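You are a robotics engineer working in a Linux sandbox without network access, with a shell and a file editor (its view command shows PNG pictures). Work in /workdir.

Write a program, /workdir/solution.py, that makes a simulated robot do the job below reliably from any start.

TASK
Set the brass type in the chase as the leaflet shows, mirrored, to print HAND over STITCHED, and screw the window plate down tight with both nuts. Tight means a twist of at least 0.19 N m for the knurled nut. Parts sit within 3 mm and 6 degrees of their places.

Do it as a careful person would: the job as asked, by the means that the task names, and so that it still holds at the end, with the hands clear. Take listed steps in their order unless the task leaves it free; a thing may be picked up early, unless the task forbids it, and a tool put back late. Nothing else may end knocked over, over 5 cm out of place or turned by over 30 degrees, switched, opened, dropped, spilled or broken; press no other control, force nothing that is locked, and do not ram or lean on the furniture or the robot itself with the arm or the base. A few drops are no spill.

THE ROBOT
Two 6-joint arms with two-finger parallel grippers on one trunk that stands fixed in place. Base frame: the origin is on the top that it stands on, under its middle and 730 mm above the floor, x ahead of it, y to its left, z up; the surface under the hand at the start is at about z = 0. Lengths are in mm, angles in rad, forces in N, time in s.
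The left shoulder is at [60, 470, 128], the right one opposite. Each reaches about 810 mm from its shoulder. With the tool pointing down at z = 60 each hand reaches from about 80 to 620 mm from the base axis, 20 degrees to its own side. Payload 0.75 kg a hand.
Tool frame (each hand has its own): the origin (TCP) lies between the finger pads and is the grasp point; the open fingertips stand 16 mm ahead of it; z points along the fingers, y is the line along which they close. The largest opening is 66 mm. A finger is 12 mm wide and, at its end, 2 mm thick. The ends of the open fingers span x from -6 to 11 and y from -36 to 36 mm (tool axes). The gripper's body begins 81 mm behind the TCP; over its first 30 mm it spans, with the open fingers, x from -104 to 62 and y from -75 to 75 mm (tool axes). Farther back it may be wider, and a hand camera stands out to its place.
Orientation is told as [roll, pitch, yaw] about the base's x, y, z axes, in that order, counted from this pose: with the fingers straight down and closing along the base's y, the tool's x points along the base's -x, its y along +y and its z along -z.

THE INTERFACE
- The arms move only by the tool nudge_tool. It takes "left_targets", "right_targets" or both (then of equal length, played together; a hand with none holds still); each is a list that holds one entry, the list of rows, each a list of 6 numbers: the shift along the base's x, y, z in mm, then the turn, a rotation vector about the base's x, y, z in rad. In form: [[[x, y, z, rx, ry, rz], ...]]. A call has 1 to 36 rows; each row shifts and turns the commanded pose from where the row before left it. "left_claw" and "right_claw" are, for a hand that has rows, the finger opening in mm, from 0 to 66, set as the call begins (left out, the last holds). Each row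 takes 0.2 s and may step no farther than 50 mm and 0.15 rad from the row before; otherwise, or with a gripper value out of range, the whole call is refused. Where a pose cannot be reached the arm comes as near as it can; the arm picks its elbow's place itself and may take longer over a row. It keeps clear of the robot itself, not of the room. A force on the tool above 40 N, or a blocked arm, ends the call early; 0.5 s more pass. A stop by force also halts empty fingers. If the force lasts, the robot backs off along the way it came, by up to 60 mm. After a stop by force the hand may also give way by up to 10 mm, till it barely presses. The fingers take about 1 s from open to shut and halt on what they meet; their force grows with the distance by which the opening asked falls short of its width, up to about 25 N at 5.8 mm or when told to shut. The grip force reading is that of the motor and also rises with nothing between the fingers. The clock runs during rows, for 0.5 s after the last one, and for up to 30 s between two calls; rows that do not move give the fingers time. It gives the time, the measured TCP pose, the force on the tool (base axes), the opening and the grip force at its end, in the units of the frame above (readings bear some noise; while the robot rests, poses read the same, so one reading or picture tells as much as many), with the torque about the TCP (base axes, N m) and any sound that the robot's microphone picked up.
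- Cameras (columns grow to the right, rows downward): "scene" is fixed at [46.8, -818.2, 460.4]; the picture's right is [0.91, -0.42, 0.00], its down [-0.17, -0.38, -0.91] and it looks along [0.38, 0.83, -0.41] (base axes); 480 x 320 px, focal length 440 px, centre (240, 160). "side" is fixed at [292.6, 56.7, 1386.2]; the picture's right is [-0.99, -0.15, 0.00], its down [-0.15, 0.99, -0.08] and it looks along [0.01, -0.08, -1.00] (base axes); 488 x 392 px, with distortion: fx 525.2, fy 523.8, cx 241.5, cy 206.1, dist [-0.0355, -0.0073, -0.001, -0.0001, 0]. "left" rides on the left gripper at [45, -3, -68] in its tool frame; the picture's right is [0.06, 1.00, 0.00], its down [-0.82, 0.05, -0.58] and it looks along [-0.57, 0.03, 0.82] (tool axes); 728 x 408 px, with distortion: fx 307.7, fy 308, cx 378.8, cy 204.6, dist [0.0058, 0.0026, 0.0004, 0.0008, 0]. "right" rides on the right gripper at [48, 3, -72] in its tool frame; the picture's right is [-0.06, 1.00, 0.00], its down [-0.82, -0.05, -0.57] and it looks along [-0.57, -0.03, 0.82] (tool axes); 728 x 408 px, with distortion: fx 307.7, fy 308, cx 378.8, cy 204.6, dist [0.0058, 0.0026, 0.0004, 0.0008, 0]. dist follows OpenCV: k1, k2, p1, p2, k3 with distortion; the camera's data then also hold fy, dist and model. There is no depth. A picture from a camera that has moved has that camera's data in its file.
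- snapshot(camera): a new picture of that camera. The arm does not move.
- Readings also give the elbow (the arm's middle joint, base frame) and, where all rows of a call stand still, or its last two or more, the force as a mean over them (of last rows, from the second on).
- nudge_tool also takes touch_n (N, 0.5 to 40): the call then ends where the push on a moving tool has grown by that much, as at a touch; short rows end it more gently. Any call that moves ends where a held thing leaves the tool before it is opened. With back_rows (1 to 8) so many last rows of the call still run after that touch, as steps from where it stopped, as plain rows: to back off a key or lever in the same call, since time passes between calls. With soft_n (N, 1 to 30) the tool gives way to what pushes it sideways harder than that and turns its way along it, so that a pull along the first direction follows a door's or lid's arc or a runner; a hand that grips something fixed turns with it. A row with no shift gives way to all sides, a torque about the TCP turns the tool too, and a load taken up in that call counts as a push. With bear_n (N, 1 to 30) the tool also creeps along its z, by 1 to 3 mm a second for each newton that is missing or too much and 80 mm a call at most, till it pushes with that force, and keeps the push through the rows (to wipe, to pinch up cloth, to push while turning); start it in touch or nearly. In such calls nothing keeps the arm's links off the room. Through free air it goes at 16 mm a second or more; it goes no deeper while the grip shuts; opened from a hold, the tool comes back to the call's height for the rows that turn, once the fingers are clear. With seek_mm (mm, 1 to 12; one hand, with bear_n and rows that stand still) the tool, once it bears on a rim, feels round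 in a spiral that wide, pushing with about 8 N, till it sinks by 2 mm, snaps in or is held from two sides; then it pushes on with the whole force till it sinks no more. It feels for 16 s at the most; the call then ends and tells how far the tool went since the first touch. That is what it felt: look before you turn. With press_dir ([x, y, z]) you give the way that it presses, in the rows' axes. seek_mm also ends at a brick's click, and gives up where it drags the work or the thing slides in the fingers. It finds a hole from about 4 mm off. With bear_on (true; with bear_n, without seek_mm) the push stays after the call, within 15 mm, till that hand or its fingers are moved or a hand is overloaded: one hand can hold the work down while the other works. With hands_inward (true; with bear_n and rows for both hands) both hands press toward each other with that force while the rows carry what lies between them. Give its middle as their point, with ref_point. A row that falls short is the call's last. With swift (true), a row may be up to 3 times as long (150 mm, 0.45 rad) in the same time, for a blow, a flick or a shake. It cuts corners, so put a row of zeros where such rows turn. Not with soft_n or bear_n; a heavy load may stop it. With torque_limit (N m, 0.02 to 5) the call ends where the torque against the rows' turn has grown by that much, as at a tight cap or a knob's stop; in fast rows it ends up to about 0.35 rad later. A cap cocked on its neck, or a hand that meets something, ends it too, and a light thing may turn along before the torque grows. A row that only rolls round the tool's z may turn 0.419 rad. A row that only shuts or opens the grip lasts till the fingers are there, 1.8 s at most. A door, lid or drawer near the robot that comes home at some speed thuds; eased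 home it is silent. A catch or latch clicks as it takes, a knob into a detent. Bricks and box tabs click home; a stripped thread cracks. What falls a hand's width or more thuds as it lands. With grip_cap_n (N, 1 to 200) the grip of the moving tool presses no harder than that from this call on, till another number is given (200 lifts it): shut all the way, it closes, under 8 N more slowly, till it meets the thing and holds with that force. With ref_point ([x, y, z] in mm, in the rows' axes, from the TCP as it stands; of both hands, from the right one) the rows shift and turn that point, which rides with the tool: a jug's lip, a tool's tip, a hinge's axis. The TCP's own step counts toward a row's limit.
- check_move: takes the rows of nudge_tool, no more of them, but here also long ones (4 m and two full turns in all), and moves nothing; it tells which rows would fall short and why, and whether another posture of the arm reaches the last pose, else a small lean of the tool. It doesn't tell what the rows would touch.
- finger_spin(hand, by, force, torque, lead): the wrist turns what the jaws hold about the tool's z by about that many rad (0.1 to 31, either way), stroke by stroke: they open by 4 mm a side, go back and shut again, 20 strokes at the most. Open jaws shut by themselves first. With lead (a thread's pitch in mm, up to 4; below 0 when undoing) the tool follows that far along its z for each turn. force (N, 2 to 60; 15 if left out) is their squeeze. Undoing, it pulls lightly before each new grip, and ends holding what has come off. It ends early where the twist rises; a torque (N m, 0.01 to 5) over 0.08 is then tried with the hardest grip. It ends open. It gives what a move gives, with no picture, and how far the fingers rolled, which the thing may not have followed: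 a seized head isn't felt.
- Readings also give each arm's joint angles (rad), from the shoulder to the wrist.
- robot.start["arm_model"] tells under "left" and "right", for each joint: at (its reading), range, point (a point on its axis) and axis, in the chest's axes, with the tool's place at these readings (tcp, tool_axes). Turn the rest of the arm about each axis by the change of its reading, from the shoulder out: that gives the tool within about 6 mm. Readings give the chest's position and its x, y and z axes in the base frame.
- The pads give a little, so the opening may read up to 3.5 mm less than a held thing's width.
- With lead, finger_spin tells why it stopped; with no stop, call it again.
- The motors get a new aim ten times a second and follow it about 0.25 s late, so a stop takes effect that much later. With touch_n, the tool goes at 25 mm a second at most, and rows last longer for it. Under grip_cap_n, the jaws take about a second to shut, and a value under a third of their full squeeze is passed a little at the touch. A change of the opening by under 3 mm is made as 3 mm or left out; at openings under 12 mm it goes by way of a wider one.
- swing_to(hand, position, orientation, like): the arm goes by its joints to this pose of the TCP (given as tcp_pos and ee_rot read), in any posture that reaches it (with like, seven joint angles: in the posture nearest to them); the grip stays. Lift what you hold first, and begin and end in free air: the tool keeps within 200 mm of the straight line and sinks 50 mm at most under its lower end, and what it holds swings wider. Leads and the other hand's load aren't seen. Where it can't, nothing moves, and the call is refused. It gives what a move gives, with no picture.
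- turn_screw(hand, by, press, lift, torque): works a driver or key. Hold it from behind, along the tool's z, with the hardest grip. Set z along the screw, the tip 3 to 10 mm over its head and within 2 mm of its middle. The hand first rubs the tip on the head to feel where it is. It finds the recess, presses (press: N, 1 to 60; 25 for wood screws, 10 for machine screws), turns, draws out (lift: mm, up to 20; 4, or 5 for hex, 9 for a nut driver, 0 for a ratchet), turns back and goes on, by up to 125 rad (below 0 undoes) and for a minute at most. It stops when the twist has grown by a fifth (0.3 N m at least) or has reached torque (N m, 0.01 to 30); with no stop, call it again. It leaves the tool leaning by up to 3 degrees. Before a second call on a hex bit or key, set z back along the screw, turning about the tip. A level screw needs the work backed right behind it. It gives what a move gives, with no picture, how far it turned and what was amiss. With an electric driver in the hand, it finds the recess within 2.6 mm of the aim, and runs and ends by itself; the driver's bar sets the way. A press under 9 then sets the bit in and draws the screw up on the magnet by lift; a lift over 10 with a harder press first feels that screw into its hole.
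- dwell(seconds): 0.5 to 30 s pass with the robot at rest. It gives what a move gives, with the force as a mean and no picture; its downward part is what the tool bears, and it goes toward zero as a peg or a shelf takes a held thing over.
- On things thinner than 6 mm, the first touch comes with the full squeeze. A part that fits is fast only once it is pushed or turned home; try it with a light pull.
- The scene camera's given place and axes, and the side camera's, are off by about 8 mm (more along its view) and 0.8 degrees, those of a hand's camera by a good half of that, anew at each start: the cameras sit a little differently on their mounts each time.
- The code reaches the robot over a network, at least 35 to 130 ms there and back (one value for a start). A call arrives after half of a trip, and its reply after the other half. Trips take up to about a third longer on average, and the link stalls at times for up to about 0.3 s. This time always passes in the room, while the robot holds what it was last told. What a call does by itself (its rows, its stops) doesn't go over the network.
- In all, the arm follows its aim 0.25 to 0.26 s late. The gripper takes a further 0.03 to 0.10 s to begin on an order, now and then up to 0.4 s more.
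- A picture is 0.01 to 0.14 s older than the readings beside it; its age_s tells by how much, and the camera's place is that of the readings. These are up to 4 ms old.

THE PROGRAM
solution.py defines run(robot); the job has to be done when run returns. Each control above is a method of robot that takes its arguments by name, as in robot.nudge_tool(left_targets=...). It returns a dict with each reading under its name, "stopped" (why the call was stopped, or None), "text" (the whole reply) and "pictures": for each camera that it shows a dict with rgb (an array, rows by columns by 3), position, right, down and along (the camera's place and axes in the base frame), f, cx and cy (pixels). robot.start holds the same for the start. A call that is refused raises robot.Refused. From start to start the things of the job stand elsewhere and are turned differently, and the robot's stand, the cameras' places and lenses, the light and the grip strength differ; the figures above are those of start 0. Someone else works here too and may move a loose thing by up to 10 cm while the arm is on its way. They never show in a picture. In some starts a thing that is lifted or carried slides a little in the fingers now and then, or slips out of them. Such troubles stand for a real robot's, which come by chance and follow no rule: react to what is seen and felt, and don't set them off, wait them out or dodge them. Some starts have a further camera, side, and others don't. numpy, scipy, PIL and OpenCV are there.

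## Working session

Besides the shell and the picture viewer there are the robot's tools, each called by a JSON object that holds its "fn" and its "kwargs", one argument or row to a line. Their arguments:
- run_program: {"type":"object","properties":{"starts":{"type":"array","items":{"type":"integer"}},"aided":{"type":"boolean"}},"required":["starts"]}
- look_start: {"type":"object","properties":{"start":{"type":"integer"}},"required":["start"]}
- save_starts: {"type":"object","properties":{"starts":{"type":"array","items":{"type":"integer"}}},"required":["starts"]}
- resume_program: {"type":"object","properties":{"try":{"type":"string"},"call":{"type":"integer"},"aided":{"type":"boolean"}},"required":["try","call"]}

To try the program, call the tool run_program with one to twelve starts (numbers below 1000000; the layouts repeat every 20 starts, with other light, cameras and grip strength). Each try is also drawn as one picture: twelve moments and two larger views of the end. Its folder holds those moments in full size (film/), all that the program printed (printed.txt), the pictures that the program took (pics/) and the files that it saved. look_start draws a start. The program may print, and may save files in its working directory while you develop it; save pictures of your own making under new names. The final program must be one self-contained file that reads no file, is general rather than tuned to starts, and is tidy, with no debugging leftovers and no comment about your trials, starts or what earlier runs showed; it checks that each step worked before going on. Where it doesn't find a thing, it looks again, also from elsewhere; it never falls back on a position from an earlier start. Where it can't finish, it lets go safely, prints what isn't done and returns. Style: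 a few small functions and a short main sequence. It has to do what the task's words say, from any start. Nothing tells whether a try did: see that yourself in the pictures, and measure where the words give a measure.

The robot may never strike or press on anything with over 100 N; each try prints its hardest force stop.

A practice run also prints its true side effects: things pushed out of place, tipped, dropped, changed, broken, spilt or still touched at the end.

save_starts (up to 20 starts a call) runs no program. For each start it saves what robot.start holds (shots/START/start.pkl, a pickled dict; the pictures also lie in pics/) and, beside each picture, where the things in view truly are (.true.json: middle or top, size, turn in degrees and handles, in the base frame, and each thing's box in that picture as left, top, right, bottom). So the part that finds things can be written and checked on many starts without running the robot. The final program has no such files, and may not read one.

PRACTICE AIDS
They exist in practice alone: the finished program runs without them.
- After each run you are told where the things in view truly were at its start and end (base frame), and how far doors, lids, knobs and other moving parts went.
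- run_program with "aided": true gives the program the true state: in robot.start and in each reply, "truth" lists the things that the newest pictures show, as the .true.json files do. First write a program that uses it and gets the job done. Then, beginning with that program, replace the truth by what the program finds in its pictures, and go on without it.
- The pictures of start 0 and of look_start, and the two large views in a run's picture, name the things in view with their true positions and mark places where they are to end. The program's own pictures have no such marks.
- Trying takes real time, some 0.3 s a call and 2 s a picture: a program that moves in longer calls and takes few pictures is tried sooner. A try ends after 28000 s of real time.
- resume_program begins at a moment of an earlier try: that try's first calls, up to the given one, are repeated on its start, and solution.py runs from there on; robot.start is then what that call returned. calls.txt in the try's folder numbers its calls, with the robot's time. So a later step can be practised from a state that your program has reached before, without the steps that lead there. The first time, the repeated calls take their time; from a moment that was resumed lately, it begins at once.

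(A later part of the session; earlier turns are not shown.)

{"fn": "run_program", "kwargs": {
  "starts": [52,53,54,55,56,57,58,59,60,61,62,63],
  "aided": false
}}

```text
start 52: the program ran to its end; ended at 1073 s after 867 calls; force stops 0; side effects: none; picture: runs/045_start52/film.png
truly, at the start (base frame, mm): type chase middle [303.0, 10.0, 29.0], turned 92.0 degrees; letter a block middle [212.0, 353.0, 27.0], turned -29.0 degrees; letter c block middle [282.0, 392.0, 27.0], turned 107.0 degrees; letter d block middle [185.0, 238.0, 27.0], turned 44.0 degrees; letter d block middle [251.0, 212.0, 27.0], turned 72.0 degrees; letter e block middle [358.0, 358.0, 27.0], turned -20.0 degrees; letter h block middle [370.0, 320.0, 27.0], turned -163.0 degrees; letter h block middle [215.0, 93.0, 27.0], turned 113.0 degrees; letter i block middle [331.0, 185.0, 27.0], turned -11.0 degrees; letter n block middle [379.0, 135.0, 27.0], turned 19.0 degrees; letter s block middle [383.0, -45.0, 27.0], turned -15.0 degrees; letter t block middle [243.0, -251.0, 27.0], turned -126.0 degrees; letter t block middle [287.0, -233.0, 27.0], turned -93.0 degrees; blank spacing block middle [238.0, 15.0, 25.0], turned -173.0 degrees; blank spacing block middle [223.0, -53.0, 25.0], turned -55.0 degrees; lozenge block middle [235.0, -338.0, 7.0], turned 80.0 degrees
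truly, at the end (base frame, mm): type chase middle [299.0, 29.0, 29.0], turned 92.0 degrees; letter a block middle [234.0, 13.0, 27.0], turned -60.0 degrees; letter c block middle [282.0, 392.0, 27.0], turned 107.0 degrees; letter d block middle [185.0, 238.0, 27.0], turned 44.0 degrees; letter d block middle [251.0, 212.0, 27.0], turned 72.0 degrees; letter e block middle [358.0, 358.0, 27.0], turned -20.0 degrees; letter h block middle [370.0, 320.0, 27.0], turned -163.0 degrees; letter h block middle [281.0, 52.0, 37.0], turned 92.0 degrees; letter i block middle [331.0, 185.0, 27.0], turned -11.0 degrees; letter n block middle [379.0, 135.0, 27.0], turned 19.0 degrees; letter s block middle [383.0, -45.0, 27.0], turned -15.0 degrees; letter t block middle [243.0, -251.0, 27.0], turned -126.0 degrees; letter t block middle [287.0, -233.0, 27.0], turned -93.0 degrees; blank spacing block middle [214.0, 172.0, 22.0], turned -119.0 degrees; blank spacing block middle [280.0, 82.0, 35.0], turned -88.0 degrees; lozenge block middle [235.0, -338.0, 7.0], turned 80.0 degrees
Not done: the A block could not be put in. Still to mount: A block, N block, D block, lozenge, blank, S block, T block, I block, T block, C block, H block, E block, D block, plate, nut, nut.
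END t=1073 calls 514 views 225 real 1954 cpu 209 mem 330

start 53: the program ran to its end; ended at 1957 s after 1566 calls; force stops 1, the hardest at 40 N; side effects: none; picture: runs/045_start53/film.png
truly, at the start (base frame, mm): type chase middle [254.0, 57.0, 29.0], turned -91.0 degrees; letter a block middle [376.0, 393.0, 27.0], turned 146.0 degrees; letter c block middle [331.0, 389.0, 27.0], turned 107.0 degrees; letter d block middle [377.0, 230.0, 27.0], turned 49.0 degrees; letter d block middle [356.0, 44.0, 27.0], turned 23.0 degrees; letter h block middle [359.0, 290.0, 27.0], turned -165.0 degrees; letter h block middle [261.0, 215.0, 27.0], turned 17.0 degrees; letter i block middle [204.0, 210.0, 27.0], turned -124.0 degrees; letter n block middle [387.0, -53.0, 27.0], turned -18.0 degrees; letter s block middle [242.0, -155.0, 27.0], turned 174.0 degrees; letter t block middle [361.0, -220.0, 27.0], turned 11.0 degrees; letter t block middle [323.0, -310.0, 7.0], turned 17.0 degrees; blank spacing block middle [374.0, -161.0, 25.0], turned 73.0 degrees; blank spacing block middle [371.0, 99.0, 25.0], turned 69.0 degrees; lozenge block middle [225.0, -288.0, 27.0], turned 154.0 degrees; lozenge block middle [285.0, -330.0, 12.0], turned -18.0 degrees
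truly, at the end (base frame, mm): type chase middle [257.0, 69.0, 29.0], turned -92.0 degrees; letter a block middle [274.0, 62.0, 37.0], turned -91.0 degrees; letter d block middle [275.0, 91.0, 37.0], turned -92.0 degrees; letter h block middle [274.0, 47.0, 37.0], turned -91.0 degrees; letter i block middle [238.0, 47.0, 37.0], turned -91.0 degrees; letter n block middle [275.0, 76.0, 37.0], turned -91.0 degrees; letter s block middle [237.0, 17.0, 37.0], turned -91.0 degrees; letter t block middle [238.0, 32.0, 37.0], turned -91.0 degrees; letter t block middle [238.0, 61.0, 37.0], turned -91.0 degrees; blank spacing block middle [276.0, 121.0, 35.0], turned -92.0 degrees; blank spacing block middle [273.0, 17.0, 35.0], turned 89.0 degrees; lozenge block middle [274.0, 32.0, 37.0], turned 89.0 degrees; lozenge block middle [275.0, 106.0, 37.0], turned -92.0 degrees; window plate middle [257.0, 68.0, 34.0], turned -92.0 degrees; knurled nut middle [101.0, 320.0, 13.0], turned 65.0 degrees; knurled nut middle [254.0, -31.0, 41.0], turned -28.0 degrees
Not done: the nut could not be put in. Still to mount: nut, nut.
END t=1956 calls 1075 views 446 real 3249 cpu 237 mem 328

start 54: the program ran to its end; ended at 1179 s after 1003 calls; force stops 0; side effects: none; picture: runs/045_start54/film.png
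truly, at the start (base frame, mm): type chase middle [341.0, 44.0, 29.0], turned -91.0 degrees; letter a block middle [413.0, 324.0, 27.0], turned 25.0 degrees; letter c block middle [416.0, 364.0, 27.0], turned 1.0 degrees; letter d block middle [442.0, 223.0, 27.0], turned -167.0 degrees; letter d block middle [338.0, 229.0, 27.0], turned -31.0 degrees; letter e block middle [369.0, 360.0, 27.0], turned -26.0 degrees; letter h block middle [377.0, 412.0, 7.0], turned 87.0 degrees; letter h block middle [421.0, 257.0, 27.0], turned 79.0 degrees; letter i block middle [447.0, 150.0, 27.0], turned 88.0 degrees; letter n block middle [404.0, -117.0, 27.0], turned -95.0 degrees; letter s block middle [462.0, -81.0, 27.0], turned -57.0 degrees; letter t block middle [438.0, -211.0, 27.0], turned -121.0 degrees; letter t block middle [430.0, -270.0, 27.0], turned 77.0 degrees; blank spacing block middle [406.0, -171.0, 25.0], turned -1.0 degrees; blank spacing block middle [451.0, 30.0, 25.0], turned 91.0 degrees; lozenge block middle [366.0, -179.0, 27.0], turned -34.0 degrees
truly, at the end (base frame, mm): type chase middle [344.0, 50.0, 29.0], turned -91.0 degrees; letter a block middle [362.0, 42.0, 37.0], turned -91.0 degrees; letter c block middle [326.0, 57.0, 37.0], turned -91.0 degrees; letter d block middle [362.0, 71.0, 37.0], turned -91.0 degrees; letter d block middle [327.0, 102.0, 37.0], turned -91.0 degrees; letter e block middle [327.0, 87.0, 37.0], turned -91.0 degrees; letter h block middle [327.0, 72.0, 37.0], turned 89.0 degrees; letter h block middle [361.0, 27.0, 37.0], turned 89.0 degrees; letter i block middle [326.0, 28.0, 37.0], turned 89.0 degrees; letter n block middle [362.0, 57.0, 37.0], turned -91.0 degrees; letter s block middle [325.0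, -2.0, 37.0], turned -91.0 degrees; letter t block middle [325.0, 13.0, 37.0], turned -91.0 degrees; letter t block middle [326.0, 42.0, 37.0], turned -91.0 degrees; blank spacing block middle [363.0, 101.0, 35.0], turned 89.0 degrees; blank spacing block middle [361.0, -3.0, 35.0], turned 89.0 degrees; lozenge block middle [361.0, 12.0, 37.0], turned -91.0 degrees
The type is set and both nuts are tight.
RESULT recheck 0.14 0.22 0.30 0.38
END t=1179 calls 726 views 261 real 2339 cpu 106 mem 344

start 55: the program ran to its end; ended at 1087 s after 943 calls; force stops 0; side effects: none; picture: runs/045_start55/film.png
truly, at the start (base frame, mm): type chase middle [335.0, 6.0, 29.0], turned 91.0 degrees; letter a block middle [405.0, 261.0, 27.0], turned -91.0 degrees; letter c block middle [350.0, 247.0, 27.0], turned 64.0 degrees; letter d block middle [382.0, 169.0, 27.0], turned 94.0 degrees; letter d block middle [418.0, 141.0, 27.0], turned -9.0 degrees; letter e block middle [272.0, 384.0, 7.0], turned 156.0 degrees; letter h block middle [478.0, 227.0, 27.0], turned 120.0 degrees; letter h block middle [482.0, 93.0, 27.0], turned -149.0 degrees; letter i block middle [430.0, 40.0, 27.0], turned 22.0 degrees; letter n block middle [413.0, -24.0, 27.0], turned -20.0 degrees; letter s block middle [444.0, -219.0, 27.0], turned -108.0 degrees; letter t block middle [314.0, -238.0, 27.0], turned 151.0 degrees; letter t block middle [441.0, -261.0, 27.0], turned 9.0 degrees; blank spacing block middle [430.0, -161.0, 25.0], turned 76.0 degrees; blank spacing block middle [468.0, -24.0, 25.0], turned -151.0 degrees; lozenge block middle [426.0, -313.0, 27.0], turned 130.0 degrees
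truly, at the end (base frame, mm): type chase middle [333.0, 5.0, 29.0], turned 89.0 degrees; letter a block middle [315.0, 13.0, 37.0], turned 89.0 degrees; letter c block middle [351.0, -2.0, 37.0], turned 89.0 degrees; letter d block middle [315.0, -17.0, 37.0], turned 89.0 degrees; letter d block middle [350.0, -47.0, 37.0], turned 89.0 degrees; letter e block middle [350.0, -32.0, 37.0], turned 89.0 degrees; letter h block middle [351.0, -17.0, 37.0], turned -91.0 degrees; letter h block middle [315.0, 28.0, 37.0], turned -91.0 degrees; letter i block middle [351.0, 27.0, 37.0], turned 89.0 degrees; letter n block middle [315.0, -2.0, 37.0], turned 89.0 degrees; letter s block middle [352.0, 57.0, 37.0], turned 89.0 degrees; letter t block middle [351.0, 42.0, 37.0], turned 89.0 degrees; letter t block middle [351.0, 13.0, 37.0], turned 89.0 degrees; blank spacing block middle [314.0, -47.0, 35.0], turned 89.0 degrees; blank spacing block middle [316.0, 58.0, 35.0], turned -91.0 degrees; lozenge block middle [314.0, -32.0, 37.0], turned -91.0 degrees
The type is set and both nuts are tight.
RESULT recheck 0.06 0.39 0.26
RESULT recheck 0.06 0.39 0.26 0.13 0.08 0.29
END t=1087 calls 702 views 231 real 2145 cpu 97 mem 323

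start 56: the program ran to its end; ended at 1809 s after 1669 calls; force stops 0; side effects: none; picture: runs/045_start56/film.png
truly, at the start (base frame, mm): type chase middle [425.0, 28.0, 29.0], turned -106.0 degrees; letter a block middle [413.0, 364.0, 27.0], turned 27.0 degrees; letter c block middle [483.0, 296.0, 27.0], turned -76.0 degrees; letter d block middle [316.0, 158.0, 27.0], turned 68.0 degrees; letter d block middle [356.0, 203.0, 27.0], turned -83.0 degrees; letter e block middle [452.0, 378.0, 27.0], turned -31.0 degrees; letter h block middle [394.0, 317.0, 27.0], turned -135.0 degrees; letter h block middle [296.0, 251.0, 27.0], turned -162.0 degrees; letter i block middle [315.0, 25.0, 27.0], turned -119.0 degrees; letter n block middle [382.0, -165.0, 27.0], turned 35.0 degrees; letter s block middle [469.0, -128.0, 27.0], turned -46.0 degrees; letter t block middle [387.0, -246.0, 27.0], turned -52.0 degrees; letter t block middle [373.0, -291.0, 27.0], turned -58.0 degrees; blank spacing block middle [425.0, -127.0, 25.0], turned 23.0 degrees; blank spacing block middle [325.0, -164.0, 25.0], turned -90.0 degrees; lozenge block middle [430.0, -252.0, 27.0], turned -128.0 degrees
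truly, at the end (base frame, mm): type chase middle [440.0, 22.0, 29.0], turned -113.0 degrees; letter a block middle [454.0, 8.0, 37.0], turned -113.0 degrees; letter c block middle [427.0, 35.0, 37.0], turned -113.0 degrees; letter d block middle [444.0, 76.0, 37.0], turned -113.0 degrees; letter d block middle [466.0, 36.0, 37.0], turned -113.0 degrees; letter e block middle [438.0, 62.0, 37.0], turned -113.0 degrees; letter h block middle [432.0, 48.0, 37.0], turned 67.0 degrees; letter h block middle [448.0, -6.0, 37.0], turned 67.0 degrees; letter i block middle [415.0, 7.0, 37.0], turned -113.0 degrees; letter n block middle [460.0, 21.0, 37.0], turned 67.0 degrees; letter s block middle [403.0, -20.0, 37.0], turned -113.0 degrees; letter t block middle [409.0, -6.0, 37.0], turned -113.0 degrees; letter t block middle [421.0, 21.0, 37.0], turned -113.0 degrees; blank spacing block middle [436.0, -34.0, 35.0], turned -114.0 degrees; blank spacing block middle [477.0, 63.0, 35.0], turned -113.0 degrees; lozenge block middle [471.0, 49.0, 37.0], turned -113.0 degrees
The type is set and both nuts are tight.
RESULT recheck 0.14 -0.01 0.47 0.43 0.36
END t=1809 calls 1210 views 399 real 3214 cpu 181 mem 331

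start 57: the program ran to its end; ended at 1263 s after 1035 calls; force stops 0; side effects: none; picture: runs/045_start57/film.png
truly, at the start (base frame, mm): type chase middle [238.0, 48.0, 29.0], turned -91.0 degrees; letter a block middle [193.0, 358.0, 27.0], turned 124.0 degrees; letter c block middle [223.0, 302.0, 27.0], turned -45.0 degrees; letter d block middle [232.0, 206.0, 27.0], turned 156.0 degrees; letter d block middle [320.0, 166.0, 27.0], turned -119.0 degrees; letter e block middle [329.0, 276.0, 27.0], turned -37.0 degrees; letter h block middle [256.0, 458.0, 7.0], turned 53.0 degrees; letter h block middle [372.0, 259.0, 27.0], turned -22.0 degrees; letter i block middle [303.0, 52.0, 27.0], turned 161.0 degrees; letter n block middle [324.0, -76.0, 27.0], turned -54.0 degrees; letter s block middle [190.0, -140.0, 27.0], turned 88.0 degrees; letter t block middle [306.0, -249.0, 27.0], turned -123.0 degrees; letter t block middle [324.0, -210.0, 27.0], turned -64.0 degrees; blank spacing block middle [339.0, -158.0, 25.0], turned 163.0 degrees; blank spacing block middle [364.0, -54.0, 25.0], turned -140.0 degrees; lozenge block middle [169.0, -195.0, 27.0], turned 35.0 degrees
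truly, at the end (base frame, mm): type chase middle [238.0, 48.0, 29.0], turned -91.0 degrees; letter a block middle [256.0, 40.0, 37.0], turned -91.0 degrees; letter c block middle [220.0, 55.0, 37.0], turned -91.0 degrees; letter d block middle [221.0, 100.0, 37.0], turned -91.0 degrees; letter d block middle [256.0, 69.0, 37.0], turned -91.0 degrees; letter e block middle [220.0, 85.0, 37.0], turned -91.0 degrees; letter h block middle [220.0, 70.0, 37.0], turned -91.0 degrees; letter h block middle [255.0, 25.0, 37.0], turned -91.0 degrees; letter i block middle [219.0, 25.0, 37.0], turned 89.0 degrees; letter n block middle [256.0, 54.0, 37.0], turned -91.0 degrees; letter s block middle [219.0, -5.0, 37.0], turned -91.0 degrees; letter t block middle [219.0, 10.0, 37.0], turned -91.0 degrees; letter t block middle [220.0, 40.0, 37.0], turned -91.0 degrees; blank spacing block middle [257.0, 99.0, 35.0], turned -91.0 degrees; blank spacing block middle [255.0, -5.0, 35.0], turned 89.0 degrees; lozenge block middle [255.0, 10.0, 37.0], turned -91.0 degrees
The type is set and both nuts are tight.
RESULT recheck -0.02 0.41 0.36 0.30
END t=1263 calls 724 views 262 real 2337 cpu 127 mem 342

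start 58: the program ran to its end; ended at 950 s after 816 calls; force stops 0; side effects: none; picture: runs/045_start58/film.png
truly, at the start (base frame, mm): type chase middle [250.0, 38.0, 29.0], turned -92.0 degrees; letter a block middle [365.0, 292.0, 27.0], turned 164.0 degrees; letter c block middle [238.0, 397.0, 12.0], turned -83.0 degrees; letter d block middle [329.0, -52.0, 27.0], turned 85.0 degrees; letter d block middle [389.0, 218.0, 27.0], turned 47.0 degrees; letter e block middle [326.0, 360.0, 27.0], turned 86.0 degrees; letter h block middle [259.0, 296.0, 27.0], turned -154.0 degrees; letter h block middle [338.0, 170.0, 27.0], turned 8.0 degrees; letter i block middle [330.0, 206.0, 27.0], turned -36.0 degrees; letter n block middle [322.0, 53.0, 27.0], turned 8.0 degrees; letter s block middle [215.0, -171.0, 27.0], turned -161.0 degrees; letter t block middle [227.0, -240.0, 27.0], turned -125.0 degrees; letter t block middle [297.0, -291.0, 27.0], turned 155.0 degrees; blank spacing block middle [365.0, 65.0, 25.0], turned 15.0 degrees; blank spacing block middle [315.0, -112.0, 25.0], turned -7.0 degrees; lozenge block middle [212.0, -308.0, 27.0], turned 66.0 degrees
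truly, at the end (base frame, mm): type chase middle [252.0, 41.0, 29.0], turned -92.0 degrees; letter a block middle [270.0, 32.0, 37.0], turned -92.0 degrees; letter c block middle [234.0, 48.0, 37.0], turned -92.0 degrees; letter d block middle [271.0, 62.0, 37.0], turned -92.0 degrees; letter d block middle [236.0, 93.0, 37.0], turned -91.0 degrees; letter e block middle [235.0, 78.0, 37.0], turned -92.0 degrees; letter h block middle [235.0, 63.0, 37.0], turned 88.0 degrees; letter h block middle [269.0, 17.0, 37.0], turned -92.0 degrees; letter i block middle [234.0, 18.0, 37.0], turned -92.0 degrees; letter n block middle [270.0, 47.0, 37.0], turned -92.0 degrees; letter s block middle [233.0, -11.0, 37.0], turned -92.0 degrees; letter t block middle [233.0, 3.0, 37.0], turned -92.0 degrees; letter t block middle [234.0, 33.0, 37.0], turned -92.0 degrees; blank spacing block middle [272.0, 92.0, 35.0], turned -92.0 degrees; blank spacing block middle [269.0, -13.0, 35.0], turned -92.0 degrees; lozenge block middle [271.0, 77.0, 37.0], turned -92.0 degrees
The type is set and both nuts are tight.
RESULT recheck 0.12 0.01 0.42 0.36 0.32
END t=950 calls 586 views 213 real 1890 cpu 91 mem 332

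start 59: the program ran to its end; ended at 1140 s after 928 calls; force stops 0; side effects: none; picture: runs/045_start59/film.png
truly, at the start (base frame, mm): type chase middle [300.0, -4.0, 29.0], turned -90.0 degrees; letter a block middle [307.0, 266.0, 27.0], turned -22.0 degrees; letter c block middle [309.0, 375.0, 9.0], turned -177.0 degrees; letter d block middle [409.0, 133.0, 27.0], turned 5.0 degrees; letter d block middle [321.0, 144.0, 27.0], turned 162.0 degrees; letter e block middle [419.0, 247.0, 27.0], turned 43.0 degrees; letter h block middle [372.0, 281.0, 27.0], turned -108.0 degrees; letter h block middle [348.0, 198.0, 27.0], turned -73.0 degrees; letter i block middle [269.0, 148.0, 27.0], turned -115.0 degrees; letter n block middle [282.0, -189.0, 27.0], turned 47.0 degrees; letter s block middle [410.0, 22.0, 27.0], turned -147.0 degrees; letter t block middle [249.0, -324.0, 27.0], turned 60.0 degrees; letter t block middle [416.0, -353.0, 27.0], turned 149.0 degrees; blank spacing block middle [388.0, -20.0, 25.0], turned 157.0 degrees; blank spacing block middle [388.0, -173.0, 25.0], turned -56.0 degrees; lozenge block middle [393.0, -235.0, 27.0], turned -58.0 degrees
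truly, at the end (base frame, mm): type chase middle [297.0, -4.0, 29.0], turned -91.0 degrees; letter a block middle [315.0, -12.0, 37.0], turned -90.0 degrees; letter c block middle [279.0, 3.0, 37.0], turned -90.0 degrees; letter d block middle [316.0, 18.0, 37.0], turned -90.0 degrees; letter d block middle [280.0, 48.0, 37.0], turned -91.0 degrees; letter e block middle [280.0, 33.0, 37.0], turned -90.0 degrees; letter h block middle [315.0, -27.0, 37.0], turned -90.0 degrees; letter h block middle [280.0, 18.0, 37.0], turned -90.0 degrees; letter i block middle [279.0, -27.0, 37.0], turned -90.0 degrees; letter n block middle [315.0, 3.0, 37.0], turned -90.0 degrees; letter s block middle [279.0, -57.0, 37.0], turned -90.0 degrees; letter t block middle [279.0, -42.0, 37.0], turned -90.0 degrees; letter t block middle [279.0, -12.0, 37.0], turned -90.0 degrees; blank spacing block middle [315.0, -57.0, 35.0], turned 89.0 degrees; blank spacing block middle [316.0, 48.0, 35.0], turned 89.0 degrees; lozenge block middle [315.0, -42.0, 37.0], turned -90.0 degrees
The type is set and both nuts are tight.
RESULT recheck 0.12 0.33 0.41 0.52
END t=1140 calls 655 views 258 real 2139 cpu 119 mem 367

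start 60: the program ran to its end; ended at 1092 s after 906 calls; force stops 0; side effects: none; picture: runs/045_start60/film.png
truly, at the start (base frame, mm): type chase middle [337.0, -60.0, 29.0], turned -91.0 degrees; letter a block middle [290.0, 284.0, 27.0], turned 79.0 degrees; letter c block middle [426.0, 287.0, 27.0], turned 152.0 degrees; letter d block middle [344.0, 149.0, 27.0], turned 27.0 degrees; letter d block middle [458.0, -35.0, 27.0], turned 97.0 degrees; letter e block middle [338.0, 267.0, 27.0], turned 74.0 degrees; letter h block middle [454.0, 221.0, 27.0], turned 38.0 degrees; letter h block middle [459.0, 134.0, 27.0], turned -179.0 degrees; letter i block middle [400.0, 153.0, 27.0], turned 56.0 degrees; letter n block middle [457.0, -105.0, 27.0], turned 82.0 degrees; letter s block middle [291.0, -241.0, 27.0], turned 60.0 degrees; letter t block middle [382.0, -405.0, 27.0], turned 31.0 degrees; letter t block middle [384.0, -343.0, 27.0], turned -80.0 degrees; blank spacing block middle [421.0, -116.0, 25.0], turned -124.0 degrees; blank spacing block middle [451.0, -243.0, 25.0], turned -134.0 degrees; lozenge block middle [427.0, -363.0, 27.0], turned -58.0 degrees
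truly, at the end (base frame, mm): type chase middle [339.0, -63.0, 29.0], turned -91.0 degrees; letter a block middle [357.0, -71.0, 37.0], turned -91.0 degrees; letter c block middle [321.0, -56.0, 37.0], turned -91.0 degrees; letter d block middle [322.0, -10.0, 37.0], turned -91.0 degrees; letter d block middle [357.0, -41.0, 37.0], turned -91.0 degrees; letter e block middle [322.0, -26.0, 37.0], turned -91.0 degrees; letter h block middle [322.0, -41.0, 37.0], turned -91.0 degrees; letter h block middle [357.0, -86.0, 37.0], turned 89.0 degrees; letter i block middle [321.0, -85.0, 37.0], turned 89.0 degrees; letter n block middle [357.0, -56.0, 37.0], turned -91.0 degrees; letter s block middle [320.0, -115.0, 37.0], turned -91.0 degrees; letter t block middle [321.0, -71.0, 37.0], turned -91.0 degrees; letter t block middle [320.0, -100.0, 37.0], turned -91.0 degrees; blank spacing block middle [356.0, -116.0, 35.0], turned 89.0 degrees; blank spacing block middle [358.0, -12.0, 35.0], turned 89.0 degrees; lozenge block middle [358.0, -27.0, 37.0], turned -91.0 degrees
The type is set and both nuts are tight.
RESULT recheck 0.17 -0.02 0.40 0.36
END t=1092 calls 652 views 229 real 2111 cpu 101 mem 325

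start 61: the program ran to its end; ended at 1154 s after 1006 calls; force stops 1, the hardest at 40 N; side effects: none; picture: runs/045_start61/film.png
truly, at the start (base frame, mm): type chase middle [300.0, -4.0, 29.0], turned -90.0 degrees; letter a block middle [414.0, 265.0, 27.0], turned 107.0 degrees; letter c block middle [242.0, 284.0, 27.0], turned -156.0 degrees; letter d block middle [374.0, -6.0, 27.0], turned 148.0 degrees; letter d block middle [258.0, 191.0, 27.0], turned 98.0 degrees; letter e block middle [413.0, 301.0, 27.0], turned 127.0 degrees; letter h block middle [294.0, 218.0, 27.0], turned 82.0 degrees; letter h block middle [376.0, -46.0, 27.0], turned -68.0 degrees; letter i block middle [294.0, 151.0, 27.0], turned 131.0 degrees; letter n block middle [422.0, -223.0, 27.0], turned -173.0 degrees; letter s block middle [428.0, -170.0, 27.0], turned -23.0 degrees; letter t block middle [293.0, -275.0, 27.0], turned -15.0 degrees; letter t block middle [365.0, -310.0, 27.0], turned -113.0 degrees; blank spacing block middle [350.0, -214.0, 25.0], turned 33.0 degrees; blank spacing block middle [372.0, -168.0, 25.0], turned 114.0 degrees; lozenge block middle [378.0, -269.0, 27.0], turned 139.0 degrees
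truly, at the end (base frame, mm): type chase middle [300.0, -6.0, 29.0], turned -92.0 degrees; letter a block middle [317.0, -14.0, 37.0], turned -92.0 degrees; letter c block middle [282.0, 1.0, 37.0], turned -92.0 degrees; letter d block middle [318.0, 16.0, 37.0], turned -92.0 degrees; letter d block middle [283.0, 47.0, 37.0], turned -91.0 degrees; letter e block middle [283.0, 31.0, 37.0], turned -92.0 degrees; letter h block middle [282.0, 16.0, 37.0], turned 88.0 degrees; letter h block middle [317.0, -29.0, 37.0], turned 88.0 degrees; letter i block middle [281.0, -29.0, 37.0], turned 89.0 degrees; letter n block middle [318.0, 1.0, 37.0], turned -92.0 degrees; letter s block middle [281.0, -58.0, 37.0], turned -91.0 degrees; letter t block middle [281.0, -43.0, 37.0], turned -91.0 degrees; letter t block middle [282.0, -14.0, 37.0], turned -91.0 degrees; blank spacing block middle [316.0, -59.0, 35.0], turned -92.0 degrees; blank spacing block middle [319.0, 45.0, 35.0], turned -92.0 degrees; lozenge block middle [317.0, -44.0, 37.0], turned 88.0 degrees
The type is set and both nuts are tight.
RESULT recheck 0.21 0.18 0.11
RESULT recheck 0.21 0.18 0.11 0.18 0.15 0.12 0.06 0.39 0.37
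END t=1154 calls 740 views 252 real 2204 cpu 103 mem 317

start 62: the program ran to its end; ended at 1316 s after 1215 calls; force stops 0; side effects: none; picture: runs/045_start62/film.png
truly, at the start (base frame, mm): type chase middle [250.0, 46.0, 29.0], turned -90.0 degrees; letter a block middle [239.0, 294.0, 27.0], turned 102.0 degrees; letter c block middle [346.0, 305.0, 27.0], turned 70.0 degrees; letter d block middle [350.0, 258.0, 27.0], turned -167.0 degrees; letter d block middle [192.0, 234.0, 27.0], turned 21.0 degrees; letter e block middle [203.0, 424.0, 7.0], turned -103.0 degrees; letter h block middle [187.0, 394.0, 27.0], turned -148.0 degrees; letter h block middle [379.0, 176.0, 27.0], turned 8.0 degrees; letter i block middle [317.0, 28.0, 27.0], turned 173.0 degrees; letter n block middle [327.0, -105.0, 27.0], turned 70.0 degrees; letter s block middle [376.0, -118.0, 27.0], turned -177.0 degrees; letter t block middle [316.0, -289.0, 27.0], turned 3.0 degrees; letter t block middle [332.0, -229.0, 27.0], turned 40.0 degrees; blank spacing block middle [189.0, -162.0, 25.0], turned -80.0 degrees; blank spacing block middle [348.0, 122.0, 25.0], turned 136.0 degrees; lozenge block middle [235.0, -188.0, 27.0], turned -123.0 degrees
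truly, at the end (base frame, mm): type chase middle [253.0, 43.0, 29.0], turned -91.0 degrees; letter a block middle [270.0, 34.0, 37.0], turned -91.0 degrees; letter c block middle [235.0, 49.0, 37.0], turned -91.0 degrees; letter d block middle [271.0, 64.0, 37.0], turned -91.0 degrees; letter d block middle [235.0, 94.0, 37.0], turned -91.0 degrees; letter e block middle [235.0, 79.0, 37.0], turned -91.0 degrees; letter h block middle [270.0, 19.0, 37.0], turned -91.0 degrees; letter h block middle [235.0, 64.0, 37.0], turned -91.0 degrees; letter i block middle [234.0, 20.0, 37.0], turned 89.0 degrees; letter n block middle [270.0, 49.0, 37.0], turned -91.0 degrees; letter s block middle [234.0, -10.0, 37.0], turned -91.0 degrees; letter t block middle [234.0, 34.0, 37.0], turned -91.0 degrees; letter t block middle [234.0, 5.0, 37.0], turned -91.0 degrees; blank spacing block middle [271.0, 94.0, 35.0], turned -91.0 degrees; blank spacing block middle [270.0, -11.0, 35.0], turned 89.0 degrees; lozenge block middle [270.0, 4.0, 37.0], turned 89.0 degrees
The type is set and both nuts are tight.
RESULT recheck 0.36 0.43 0.45
END t=1316 calls 777 views 288 real 2538 cpu 148 mem 340

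start 63: the program ran to its end; ended at 1142 s after 1025 calls; force stops 0; side effects: none; picture: runs/045_start63/film.png
truly, at the start (base frame, mm): type chase middle [302.0, -2.0, 29.0], turned -90.0 degrees; letter a block middle [300.0, 296.0, 27.0], turned 116.0 degrees; letter c block middle [242.0, 278.0, 27.0], turned -12.0 degrees; letter d block middle [426.0, 1.0, 27.0], turned -55.0 degrees; letter d block middle [387.0, 212.0, 27.0], turned -133.0 degrees; letter e block middle [366.0, 253.0, 27.0], turned -3.0 degrees; letter h block middle [386.0, 319.0, 27.0], turned -171.0 degrees; letter h block middle [428.0, 80.0, 27.0], turned -45.0 degrees; letter i block middle [433.0, 123.0, 27.0], turned -24.0 degrees; letter n block middle [412.0, -208.0, 27.0], turned -90.0 degrees; letter s block middle [244.0, -184.0, 27.0], turned -154.0 degrees; letter t block middle [284.0, -278.0, 27.0], turned 159.0 degrees; letter t block middle [432.0, -313.0, 27.0], turned 18.0 degrees; blank spacing block middle [376.0, -15.0, 25.0], turned 118.0 degrees; blank spacing block middle [425.0, -124.0, 25.0], turned 63.0 degrees; lozenge block middle [383.0, -305.0, 27.0], turned -128.0 degrees
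truly, at the end (base frame, mm): type chase middle [302.0, -5.0, 29.0], turned -91.0 degrees; letter a block middle [320.0, -14.0, 37.0], turned -91.0 degrees; letter c block middle [284.0, 2.0, 37.0], turned -91.0 degrees; letter d block middle [320.0, 16.0, 37.0], turned -91.0 degrees; letter d block middle [285.0, 46.0, 37.0], turned -91.0 degrees; letter e block middle [285.0, 31.0, 37.0], turned -91.0 degrees; letter h block middle [285.0, 17.0, 37.0], turned 89.0 degrees; letter h block middle [320.0, -29.0, 37.0], turned -91.0 degrees; letter i block middle [284.0, -28.0, 37.0], turned -91.0 degrees; letter n block middle [320.0, 1.0, 37.0], turned 89.0 degrees; letter s block middle [283.0, -58.0, 37.0], turned -91.0 degrees; letter t block middle [284.0, -43.0, 37.0], turned -91.0 degrees; letter t block middle [284.0, -13.0, 37.0], turned -91.0 degrees; blank spacing block middle [321.0, 46.0, 35.0], turned 89.0 degrees; blank spacing block middle [319.0, -58.0, 35.0], turned -91.0 degrees; lozenge block middle [321.0, 31.0, 37.0], turned 89.0 degrees
The type is set and both nuts are tight.
RESULT recheck 0.22 0.13 0.14 -0.03
RESULT recheck 0.22 0.13 0.14 -0.03 0.16 0.14 -0.03 0.29 0.29 0.27 0.13
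RESULT recheck 0.22 0.13 0.14 -0.03 0.16 0.14 -0.03 0.29 0.29 0.27 0.13 0.20 0.18
END t=1142 calls 737 views 265 real 2284 cpu 109 mem 335
```

```bash
cd /workdir; cut -c1-170 runs/045_start52/trace.txt | head -150
```

```text
survey chase [310.7  26.2  21.9   1.9  -2.8  92.5] free 112
  D [191 256  18  44] 0.94
  nut [109 195  10  -1] 1.02
  C [289 410  26 108] 0.83
  A [219 370  23 -27] 0.90
  H [ 367  333   27 -164] 0.93
  I [331 197  15 168] 0.91
  E [359 373  36 -20] 0.94
  N [ 383  150   23 -163] 0.90
  ?~-0.1 [355 361  32 163] 0.67
  H [222 108  17 -66] 0.91
  _ [ 246   28   10 -172] 0.93
  D [257 228  27  71] 0.93
  _ [237 -39  11 125] 0.94
  ?~0.0 [ 246 -341    7  -70] 0.94
  * [ 360 -186   20  101] 0.92
  S [391 -42  22 -12] 0.94
  T [ 298 -230   26  -93] 0.89
  T [ 254 -244   26 -127] 0.89
  nut~0.1 [ 97 -41   7 -15] 0.95
  plate [159  64  25  90] 0.89
== _ 0  t=38 view 20 real 164 cpu 28
  sight v20 _ [ 246   28   10 -172] 0.93 -> _ [ 240   24   26 -171] 0.94
  pick right skew 0.0 cost 0.22 direct 1 lean None op 28 x [9.6 1.5 2.2] z [-2.2 -0.3  9.7]
   held v23 op 13.0 off [ 0.5  0.2 -1.5 -0.3 -0.3 -0.2]
   TROUBLE stopped in row 13 (right hand): the held thing left the tool; the commanded pose is now the measured one
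  sight v24 _ [227 -45  25 127] 0.92 -> _ [225 -47  22 -53] 0.92
  pick right skew 0.0 cost 0.24 direct 1 lean None op 28 x [-6.   7.9  1.4] z [ 0.6 -1.3  9.9]
   held v28 op 13.0 off [ 0.9  0.1  1.2 -0.3  0.   0.1]
    v29 [-3.4 -7.8 32.1 -4.7 -2.9 -0.9] q 0.88 0.77/169 C [304.5  18.2  32.6  93.3] F [2 1 1]
    v30 [-4.7 -5.3 11.7 -6.9  0.5 -0.2] q 0.86 0.73/154 C [303.7  18.5  32.6  93.5] F [-3 -6  0]
    v31 [-3.5 -2.2 10.8 -6.9 -0.3 -0. ] q 0.98 0.75/160 C [303.5  18.9  32.8  93.6] F [4 7 0]
    v32 [ 1.   0.3  4.4 -0.2 -0.2  0.4] q 1.00 0.77/146 C [303.4  18.5  31.7  93.3] F [ -5 -12   6]
    v33 [-5.5 -2.2 10.8 -7.2  0.1 -0.3] q 0.98 0.74/154 C [303.4  19.1  32.8  93.6] F [3 8 0]
    v34 [ 0.4 -0.3 -0.8  0.1  0.5 -0.1] q 0.85 0.71/133 C [303.3  18.7  32.   93.3] F [ -5 -14   4]
    v35 None q 0.00 0.85/221 C [305.8  18.   32.6  92.8] F [ 0  0 -3]
   IN PLACE True [ 0.2 -0.2 -1.  -0.2  0.1 -0.8] q 0.95/100
== * 1  t=126 view 36 real 326 cpu 36
  sight v36 * [ 360 -186   20  101] 0.92 -> * [ 354 -181   23  -79] 0.97
  pick right skew 0.0 cost 0.24 direct 1 lean None op 28 x [-2.   9.7  1.5] z [-0.  -1.5  9.9]
   held v41 op 13.0 off [ 0.7  0.1  0.3 -0.4  0.4 -0.5]
    v42 [-6.5 -1.1 41.3 -6.5  0.7 -0.3] q 0.66 0.79/220 C [304.7  19.   33.3  93.3] F [-3 -7 -2]
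    v43 [-4.4 -5.6 12.  -6.7  0.3 -0.6] q 0.91 0.69/159 C [303.4  18.6  32.7  93.6] F [-3 -6  0]
    v44 [-6.2 -0.9 10.8 -6.6  0.4  0. ] q 0.88 0.66/155 C [303.4  18.6  32.8  93.7] F [ 2  4 -2]
    v45 [-6.  -2.8 13.  -6.9  0.1 -0.2] q 0.90 0.72/165 C [303.4  19.   32.6  93.8] F [ 2  8 -1]
    v46 [ 1.1 -0.  -0.6 -0.1 -0.1  0.3] q 0.97 0.69/143 C [303.4  18.   31.6  93.5] F [ -5 -12   3]
    v47 None q 0.00 0.76/287 C [305.9  17.8  32.2  93. ] F [ 1  0 -1]
   IN PLACE True [-0.   0.2 -0.2 -0.3 -0.7 -0.7] q 0.92/151
== H 2  t=165 view 48 real 417 cpu 40
  sight v48 H [214 102  26 115] 0.95 -> H [222 104  22 114] 0.95
  pick left skew 0.0 cost 0.25 direct 1 lean None op 28 x [ 4.1 -9.1 -0.3] z [-0.3 -0.5 10. ]
   held v51 op 13.0 off [-0.1 -0.1  1.1  0.3 -0.5  0.3]
    v52 [-10.1   3.1  46.6  -8.2   3.2   1. ] q 0.62 0.75/285 C [309.   20.2  28.   92.4] F [-3  6 -1]
    v53 [-7.1 -3.8 17.4 -6.1  0.   0.5] q 0.75 0.67/228 C [308.9  19.   27.8  92.2] F [ 0 -1 14]
   TROUBLE something lies in the way
    v54 [-9.9 -0.3 46.3 -7.   0.5 -0.3] q 0.55 0.70/268 C [308.9  20.   28.   92.4] F [ 1 -2 -2]
    v55 [-6.7 -3.4 17.7 -7.   1.   0.4] q 0.82 0.65/232 C [308.7  18.8  27.7  92.2] F [ 1 -4 19]
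    v56 [-6.8 -3.2 17.9 -7.7  1.  -0.4] q 0.72 0.65/239 C [309.1  18.8  27.8  92.3] F [ 1 -3 20]
   TROUBLE something lies in the way
    v57 [-11.8  -3.8  46.9  -6.7   0.4  -0.2] q 0.54 0.75/266 C [308.8  20.1  28.   92.4] F [ 0  0 -4]
    v58 [-6.8 -3.3 18.2 -7.4  1.1  0. ] q 0.75 0.69/246 C [309.   18.5  27.8  92.2] F [-1  0 13]
   TROUBLE something lies in the way
  ASIDE v59 H [220  20  25  90] 1.00
  sight v60 H [220  20  25  90] 1.00 -> H [214  20  24 -88] 0.89
  pick right skew 0.0 cost 0.11 direct 1 lean None op 28 x [-0.3 10.   0.1] z [-0.4 -0.1 10. ]
   held v64 op 13.0 off [ 1.   0.1 -0.5  0.3  0.4  0.1]
    v65 [-8.5 -8.6 38.7 -6.  -2.8 -1.2] q 0.76 0.76/205 C [305.   18.3  32.6  93.2] F [-3 -7 -1]
    v66 [-0.7 -4.  17.9 -6.8 -0.5 -0.3] q 0.68 0.75/188 C [303.8  18.5  32.8  93.3] F [ 0  7 16]
    v67 [ 1.  -2.8 17.5 -7.3 -1.7  0.2] q 0.65 0.73/182 C [303.8  19.1  32.6  93.3] F [ 2 10 18]
    v68 [-6.8 -0.5 -0.1 -5.8  1.3 -0.2] q 0.60 0.67/183 C [303.2  19.5  32.2  93.4] F [ 2  6 12]
    v69 [-5.2 -2.4 10.3 -6.8 -0.2 -0.2] q 0.74 0.73/192 C [303.6  19.3  32.6  93.5] F [ 3  8 -1]
    v70 [ 0.6 -0.3  0.1 -0.2  0.1  0.3] q 0.83 0.57/143 C [303.6  18.6  31.3  93.1] F [ -6 -13   4]
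    v71 None q 0.00 0.70/315 C [306.1  17.1  31.9  92.8] F [ 1  0 -3]
   IN PLACE True [ 1.1 -0.1 -0.9 -0.7 -0.5  0.5] q 0.90/142
== A 3  t=267 view 72 real 649 cpu 51
  sight v72 ?~-1.0 [291  27  31 -70] 0.84 -> _~0.0 [ 289   15   24 -168] 0.94
  sight v73 _~0.0 [ 289   15   24 -168] 0.94 -> _~-0.2 [286  12  27  91] 0.87
  pick right skew 0.0 cost 7.67 direct 1 lean None op 28 x [ 0.1 -8.5 -5.3] z [ 0.1 -5.3  8.5]
   TROUBLE the hand does not get to the blank
  sight v80 _~-0.2 [286  12  27  91] 0.87 -> _~-0.1 [289  15  33 163] 0.96
  pick right skew 0.0 cost 9.08 direct 0 lean 0.0 op 37 x [10. -0. -0.] z [-0.  -0.6 10. ]
   TROUBLE the hand does not get to the blank
  sight v84 _~-0.1 [289  15  33 163] 0.96 -> _~-0.0 [290  15  34 159] 0.80
  pick right skew 0.0 cost 9.10 direct 0 lean 0.0 op 37 x [-10.   0.  -0.] z [-0.  -0.2 10. ]
   TROUBLE the hand does not get to the blank
  sight v91 _~-0.0 [290  15  34 159] 0.80 -> _~-0.1 [286  20  26  79] 0.82
  pick right skew 0.0 cost 9.69 direct 1 lean None op 28 x [-0.3 -8.5 -5.3] z [-0.4 -5.3  8.5]
   TROUBLE the hand does not get to the blank
  sight v98 _~-0.1 [286  20  26  79] 0.82 -> _~-0.0 [289  29  31 172] 0.77
  pick right skew 0.0 cost 9.35 direct 0 lean -0.17 op 28 x [-0.6  9.8  1.7] z [ 1.8 -1.6  9.7]
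   TROUBLE the hand does not get to the blank
  sight v105 _~-0.0 [289  29  31 172] 0.77 -> _~-0.1 [291  31  30 146] 0.82
  pick left skew 0.0 cost 9.12 direct 0 lean 0.0 op 28 x [ 1.3 -9.9  0. ] z [1.1 0.1 9.9]
   TROUBLE the hand does not get to the blank
  sight v112 _~-0.1 [291  31  30 146] 0.82 -> _~-0.1 [287  31  39 170] 0.91
  sight v113 _~-0.1 [287  31  39 170] 0.91 -> _~-0.1 [287  23  27 119] 0.86
  sight v114 _~-0.1 [287  23  27 119] 0.86 -> _~-0.1 [287  31  39 170] 0.92
  sight v115 _~-0.1 [287  31  39 170] 0.92 -> _~-0.0 [287  23  26 130] 0.87
  pick right skew 0.0 cost 11.49 direct 1 lean None op 28 x [ 0.3 -8.5 -5.3] z [ 0.6 -5.3  8.5]
   TROUBLE the hand does not get to the blank
  sight v122 _~-0.0 [287  23  26 130] 0.87 -> _~-0.1 [287  33  38 166] 0.92
  sight v123 _~-0.1 [287  33  38 166] 0.92 -> _~-0.1 [286  26  27 120] 0.88
  sight v124 _~-0.1 [286  26  27 120] 0.88 -> _~-0.1 [287  33  38 167] 0.93
  pick right skew 0.0 cost 9.45 direct 0 lean -0.35 op 37 x [9.4 0.2 3.4] z [-3.4 -0.7  9.4]
   TROUBLE the hand does not get to the blank
  sight v128 _~-0.1 [287  33  38 167] 0.93 -> _~-0.1 [287  25  26 120] 0.89
  sight v129 _~-0.1 [287  25  26 120] 0.89 -> _~-0.1 [288  32  35  76] 0.63
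  pick right skew 0.0 cost 9.49 direct 0 lean 0.35 op 37 x [-9.4 -0.1 -3.4] z [-3.4 -0.8  9.4]
   TROUBLE the hand does not get to the blank
  sight v136 ?~-0.2 [288  36  22   3] 0.86 -> ?~-0.0 [293  30  14  49] 0.87
  pick right skew 0.0 cost 9.40 direct 0 lean 0.17 op 37 x [ 9.8  0.2 -1.7] z [ 1.7 -0.2  9.8]
   TROUBLE the block is not where it was
  sight v138 ?~-0.0 [293  30  14  49] 0.87 -> ?~-0.0 [283  33  15  96] 0.90
  pick left skew 0.0 cost 9.48 direct 0 lean -0.35 op 37 x [-9.4 -0.4  3.4] z [ 3.4 -0.2  9.4]
   TROUBLE the block is not where it was
  sight v140 ?~-0.0 [283  33  15  96] 0.90 -> _~-0.1 [285  35  40 165] 0.86
  sight v141 _~-0.1 [285  35  40 165] 0.86 -> _~-0.0 [287  25  28 150] 0.86
  pick right skew 0.5 cost 11.49 direct 1 lean None op 41 x [ 3.9 -7.6 -5.3] z [ 3.2 -4.3  8.5]
   TROUBLE the hand does not get to the blank
  sight v148 _~-0.0 [287  25  28 150] 0.86 -> _~-0.1 [291  34  24  88] 0.85
  pick left skew 0.0 cost 9.32 direct 0 lean 0.17 op 28 x [-0.1  9.8 -1.7] z [-0.1  1.7  9.8]
   TROUBLE the hand does not get to the blank
  sight v155 _~-0.1 [291  34  24  88] 0.85 -> None
  sight v156 A [219 370  23 -27] 0.90 -> A [215 363  24 -29] 0.93
  pick left skew 0.0 cost 0.27 direct 1 lean None op 28 x [ 8.7 -4.9 -0.2] z [ 0.  -0.4 10. ]
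   held v159 op 13.0 off [-0.7 -0.1 -0.7  0.   0.1  0. ]
    v160 [-7.6  3.4 38.9 -5.3  0.  -1.3] q 0.63 0.77/249 C [309.9  28.1  28.6  92.1] F [ 1 -1  2]
    v161 [-5.9 -6.9 19.2 -7.3  1.   0.3] q 0.71 0.75/224 C [309.4  27.2  28.2  92.1] F [ 2 -4 17]
   TROUBLE something lies in the way
    v162 [-10.7  -2.7  47.6  -7.2  -0.1  -0.1] q 0.62 0.78/239 C [309.8  28.1  28.5  92.2] F [ 1  0 -3]
    v163 [-6.1 -6.6 18.9 -7.2  1.   0.2] q 0.74 0.76/225 C [309.2  27.1  28.2  92.1] F [ 2 -2 14]
   TROUBLE something lies in the way
    v164 [-10.9  -1.1  47.   -6.8   0.1  -0.2] q 0.62 0.78/248 C [309.7  28.3  28.5  92.2] F [ 0  0 -3]
    v165 [-0.6 -6.3 17.1 -7.1 -9.2  1.2] q 0.78 0.74/221 C [309.5  27.2  28.3  92. ] F [-2  0 12]
    v166 [-9.  -4.1 13.4 -7.   0.6  0.2] q 0.76 0.75/279 C [308.   26.9  26.5  91.8] F [-1  5  7]
    v167 [-6.3 -2.  13.1 -6.7  0.5  0.2] q 0.70 0.71/273 C [308.2  26.9  26.6  91.8] F [-3  0 14]
    v168 [-4.4 -2.2 13.3 -1.3  0.3  0.6] q 0.79 0.77/271 C [307.   26.9  25.9  91.6] F [-4  7 12]
    v169 [-7.  -2.3 14.5 -6.7  0.8 -0.2] q 0.78 0.71/265 C [307.7  27.   26.3  91.7] F [-2  1 11]
    v170 [-4.6 -0.  12.7 -1.4  1.8  0.1] q 0.85 0.77/279 C [306.9  27.   25.5  91.5] F [-6  7 13]
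    v171 [-10.5  -0.6  16.4  -6.6  -9.    0.2] q 0.70 0.59/245 C [307.8  30.5  26.2  91.6] F [  0 -11  13]
    v172 [-7.1 -2.1 19.4 -7.5  1.6  0.5] q 0.73 0.62/231 C [306.   27.4  24.1  91.2] F [-5 -6 10]
    v173 [-10.2  -6.9  16.4  -7.4   0.8  -0.2] q 0.70 0.59/196 C [306.1  28.6  24.   91.1] F [ 4 -5 15]
    v174 [-9.7 -6.5 16.3 -7.7  1.1  0.2] q 0.72 0.68/226 C [306.2  27.7  24.1  91.1] F [ 4 -3 17]
    v175 [-8.8 -5.9 16.2 -7.5  1.7  0.2] q 0.74 0.71/234 C [306.3  27.2  24.2  91.2] F [ 7 -7 18]
    v176 [-9.4 -1.8 14.3 -1.4  2.1  0.4] q 0.71 0.71/254 C [302.4  33.   24.4  90.7] F [-7  9 13]
  ASIDE v177 A [220  60  25 -60] 1.00
  sight v178 A [220  60  25 -60] 1.00 -> A [219  64  21 -60] 0.94
  pick left skew 0.0 cost 0.19 direct 1 lean None op 28 x [ 4.9 -8.7 -0.3] z [-0.1 -0.4 10. ]
   held v181 op 13.0 off [-1.1 -0.1 -0.6 -0.2  0.3  0.1]
    v182 [-8.   0.5 41.4 -5.7  0.1 -0.8] q 0.82 0.78/241 C [307.2  35.9  28.3  91.7] F [ 1 -1  1]
```

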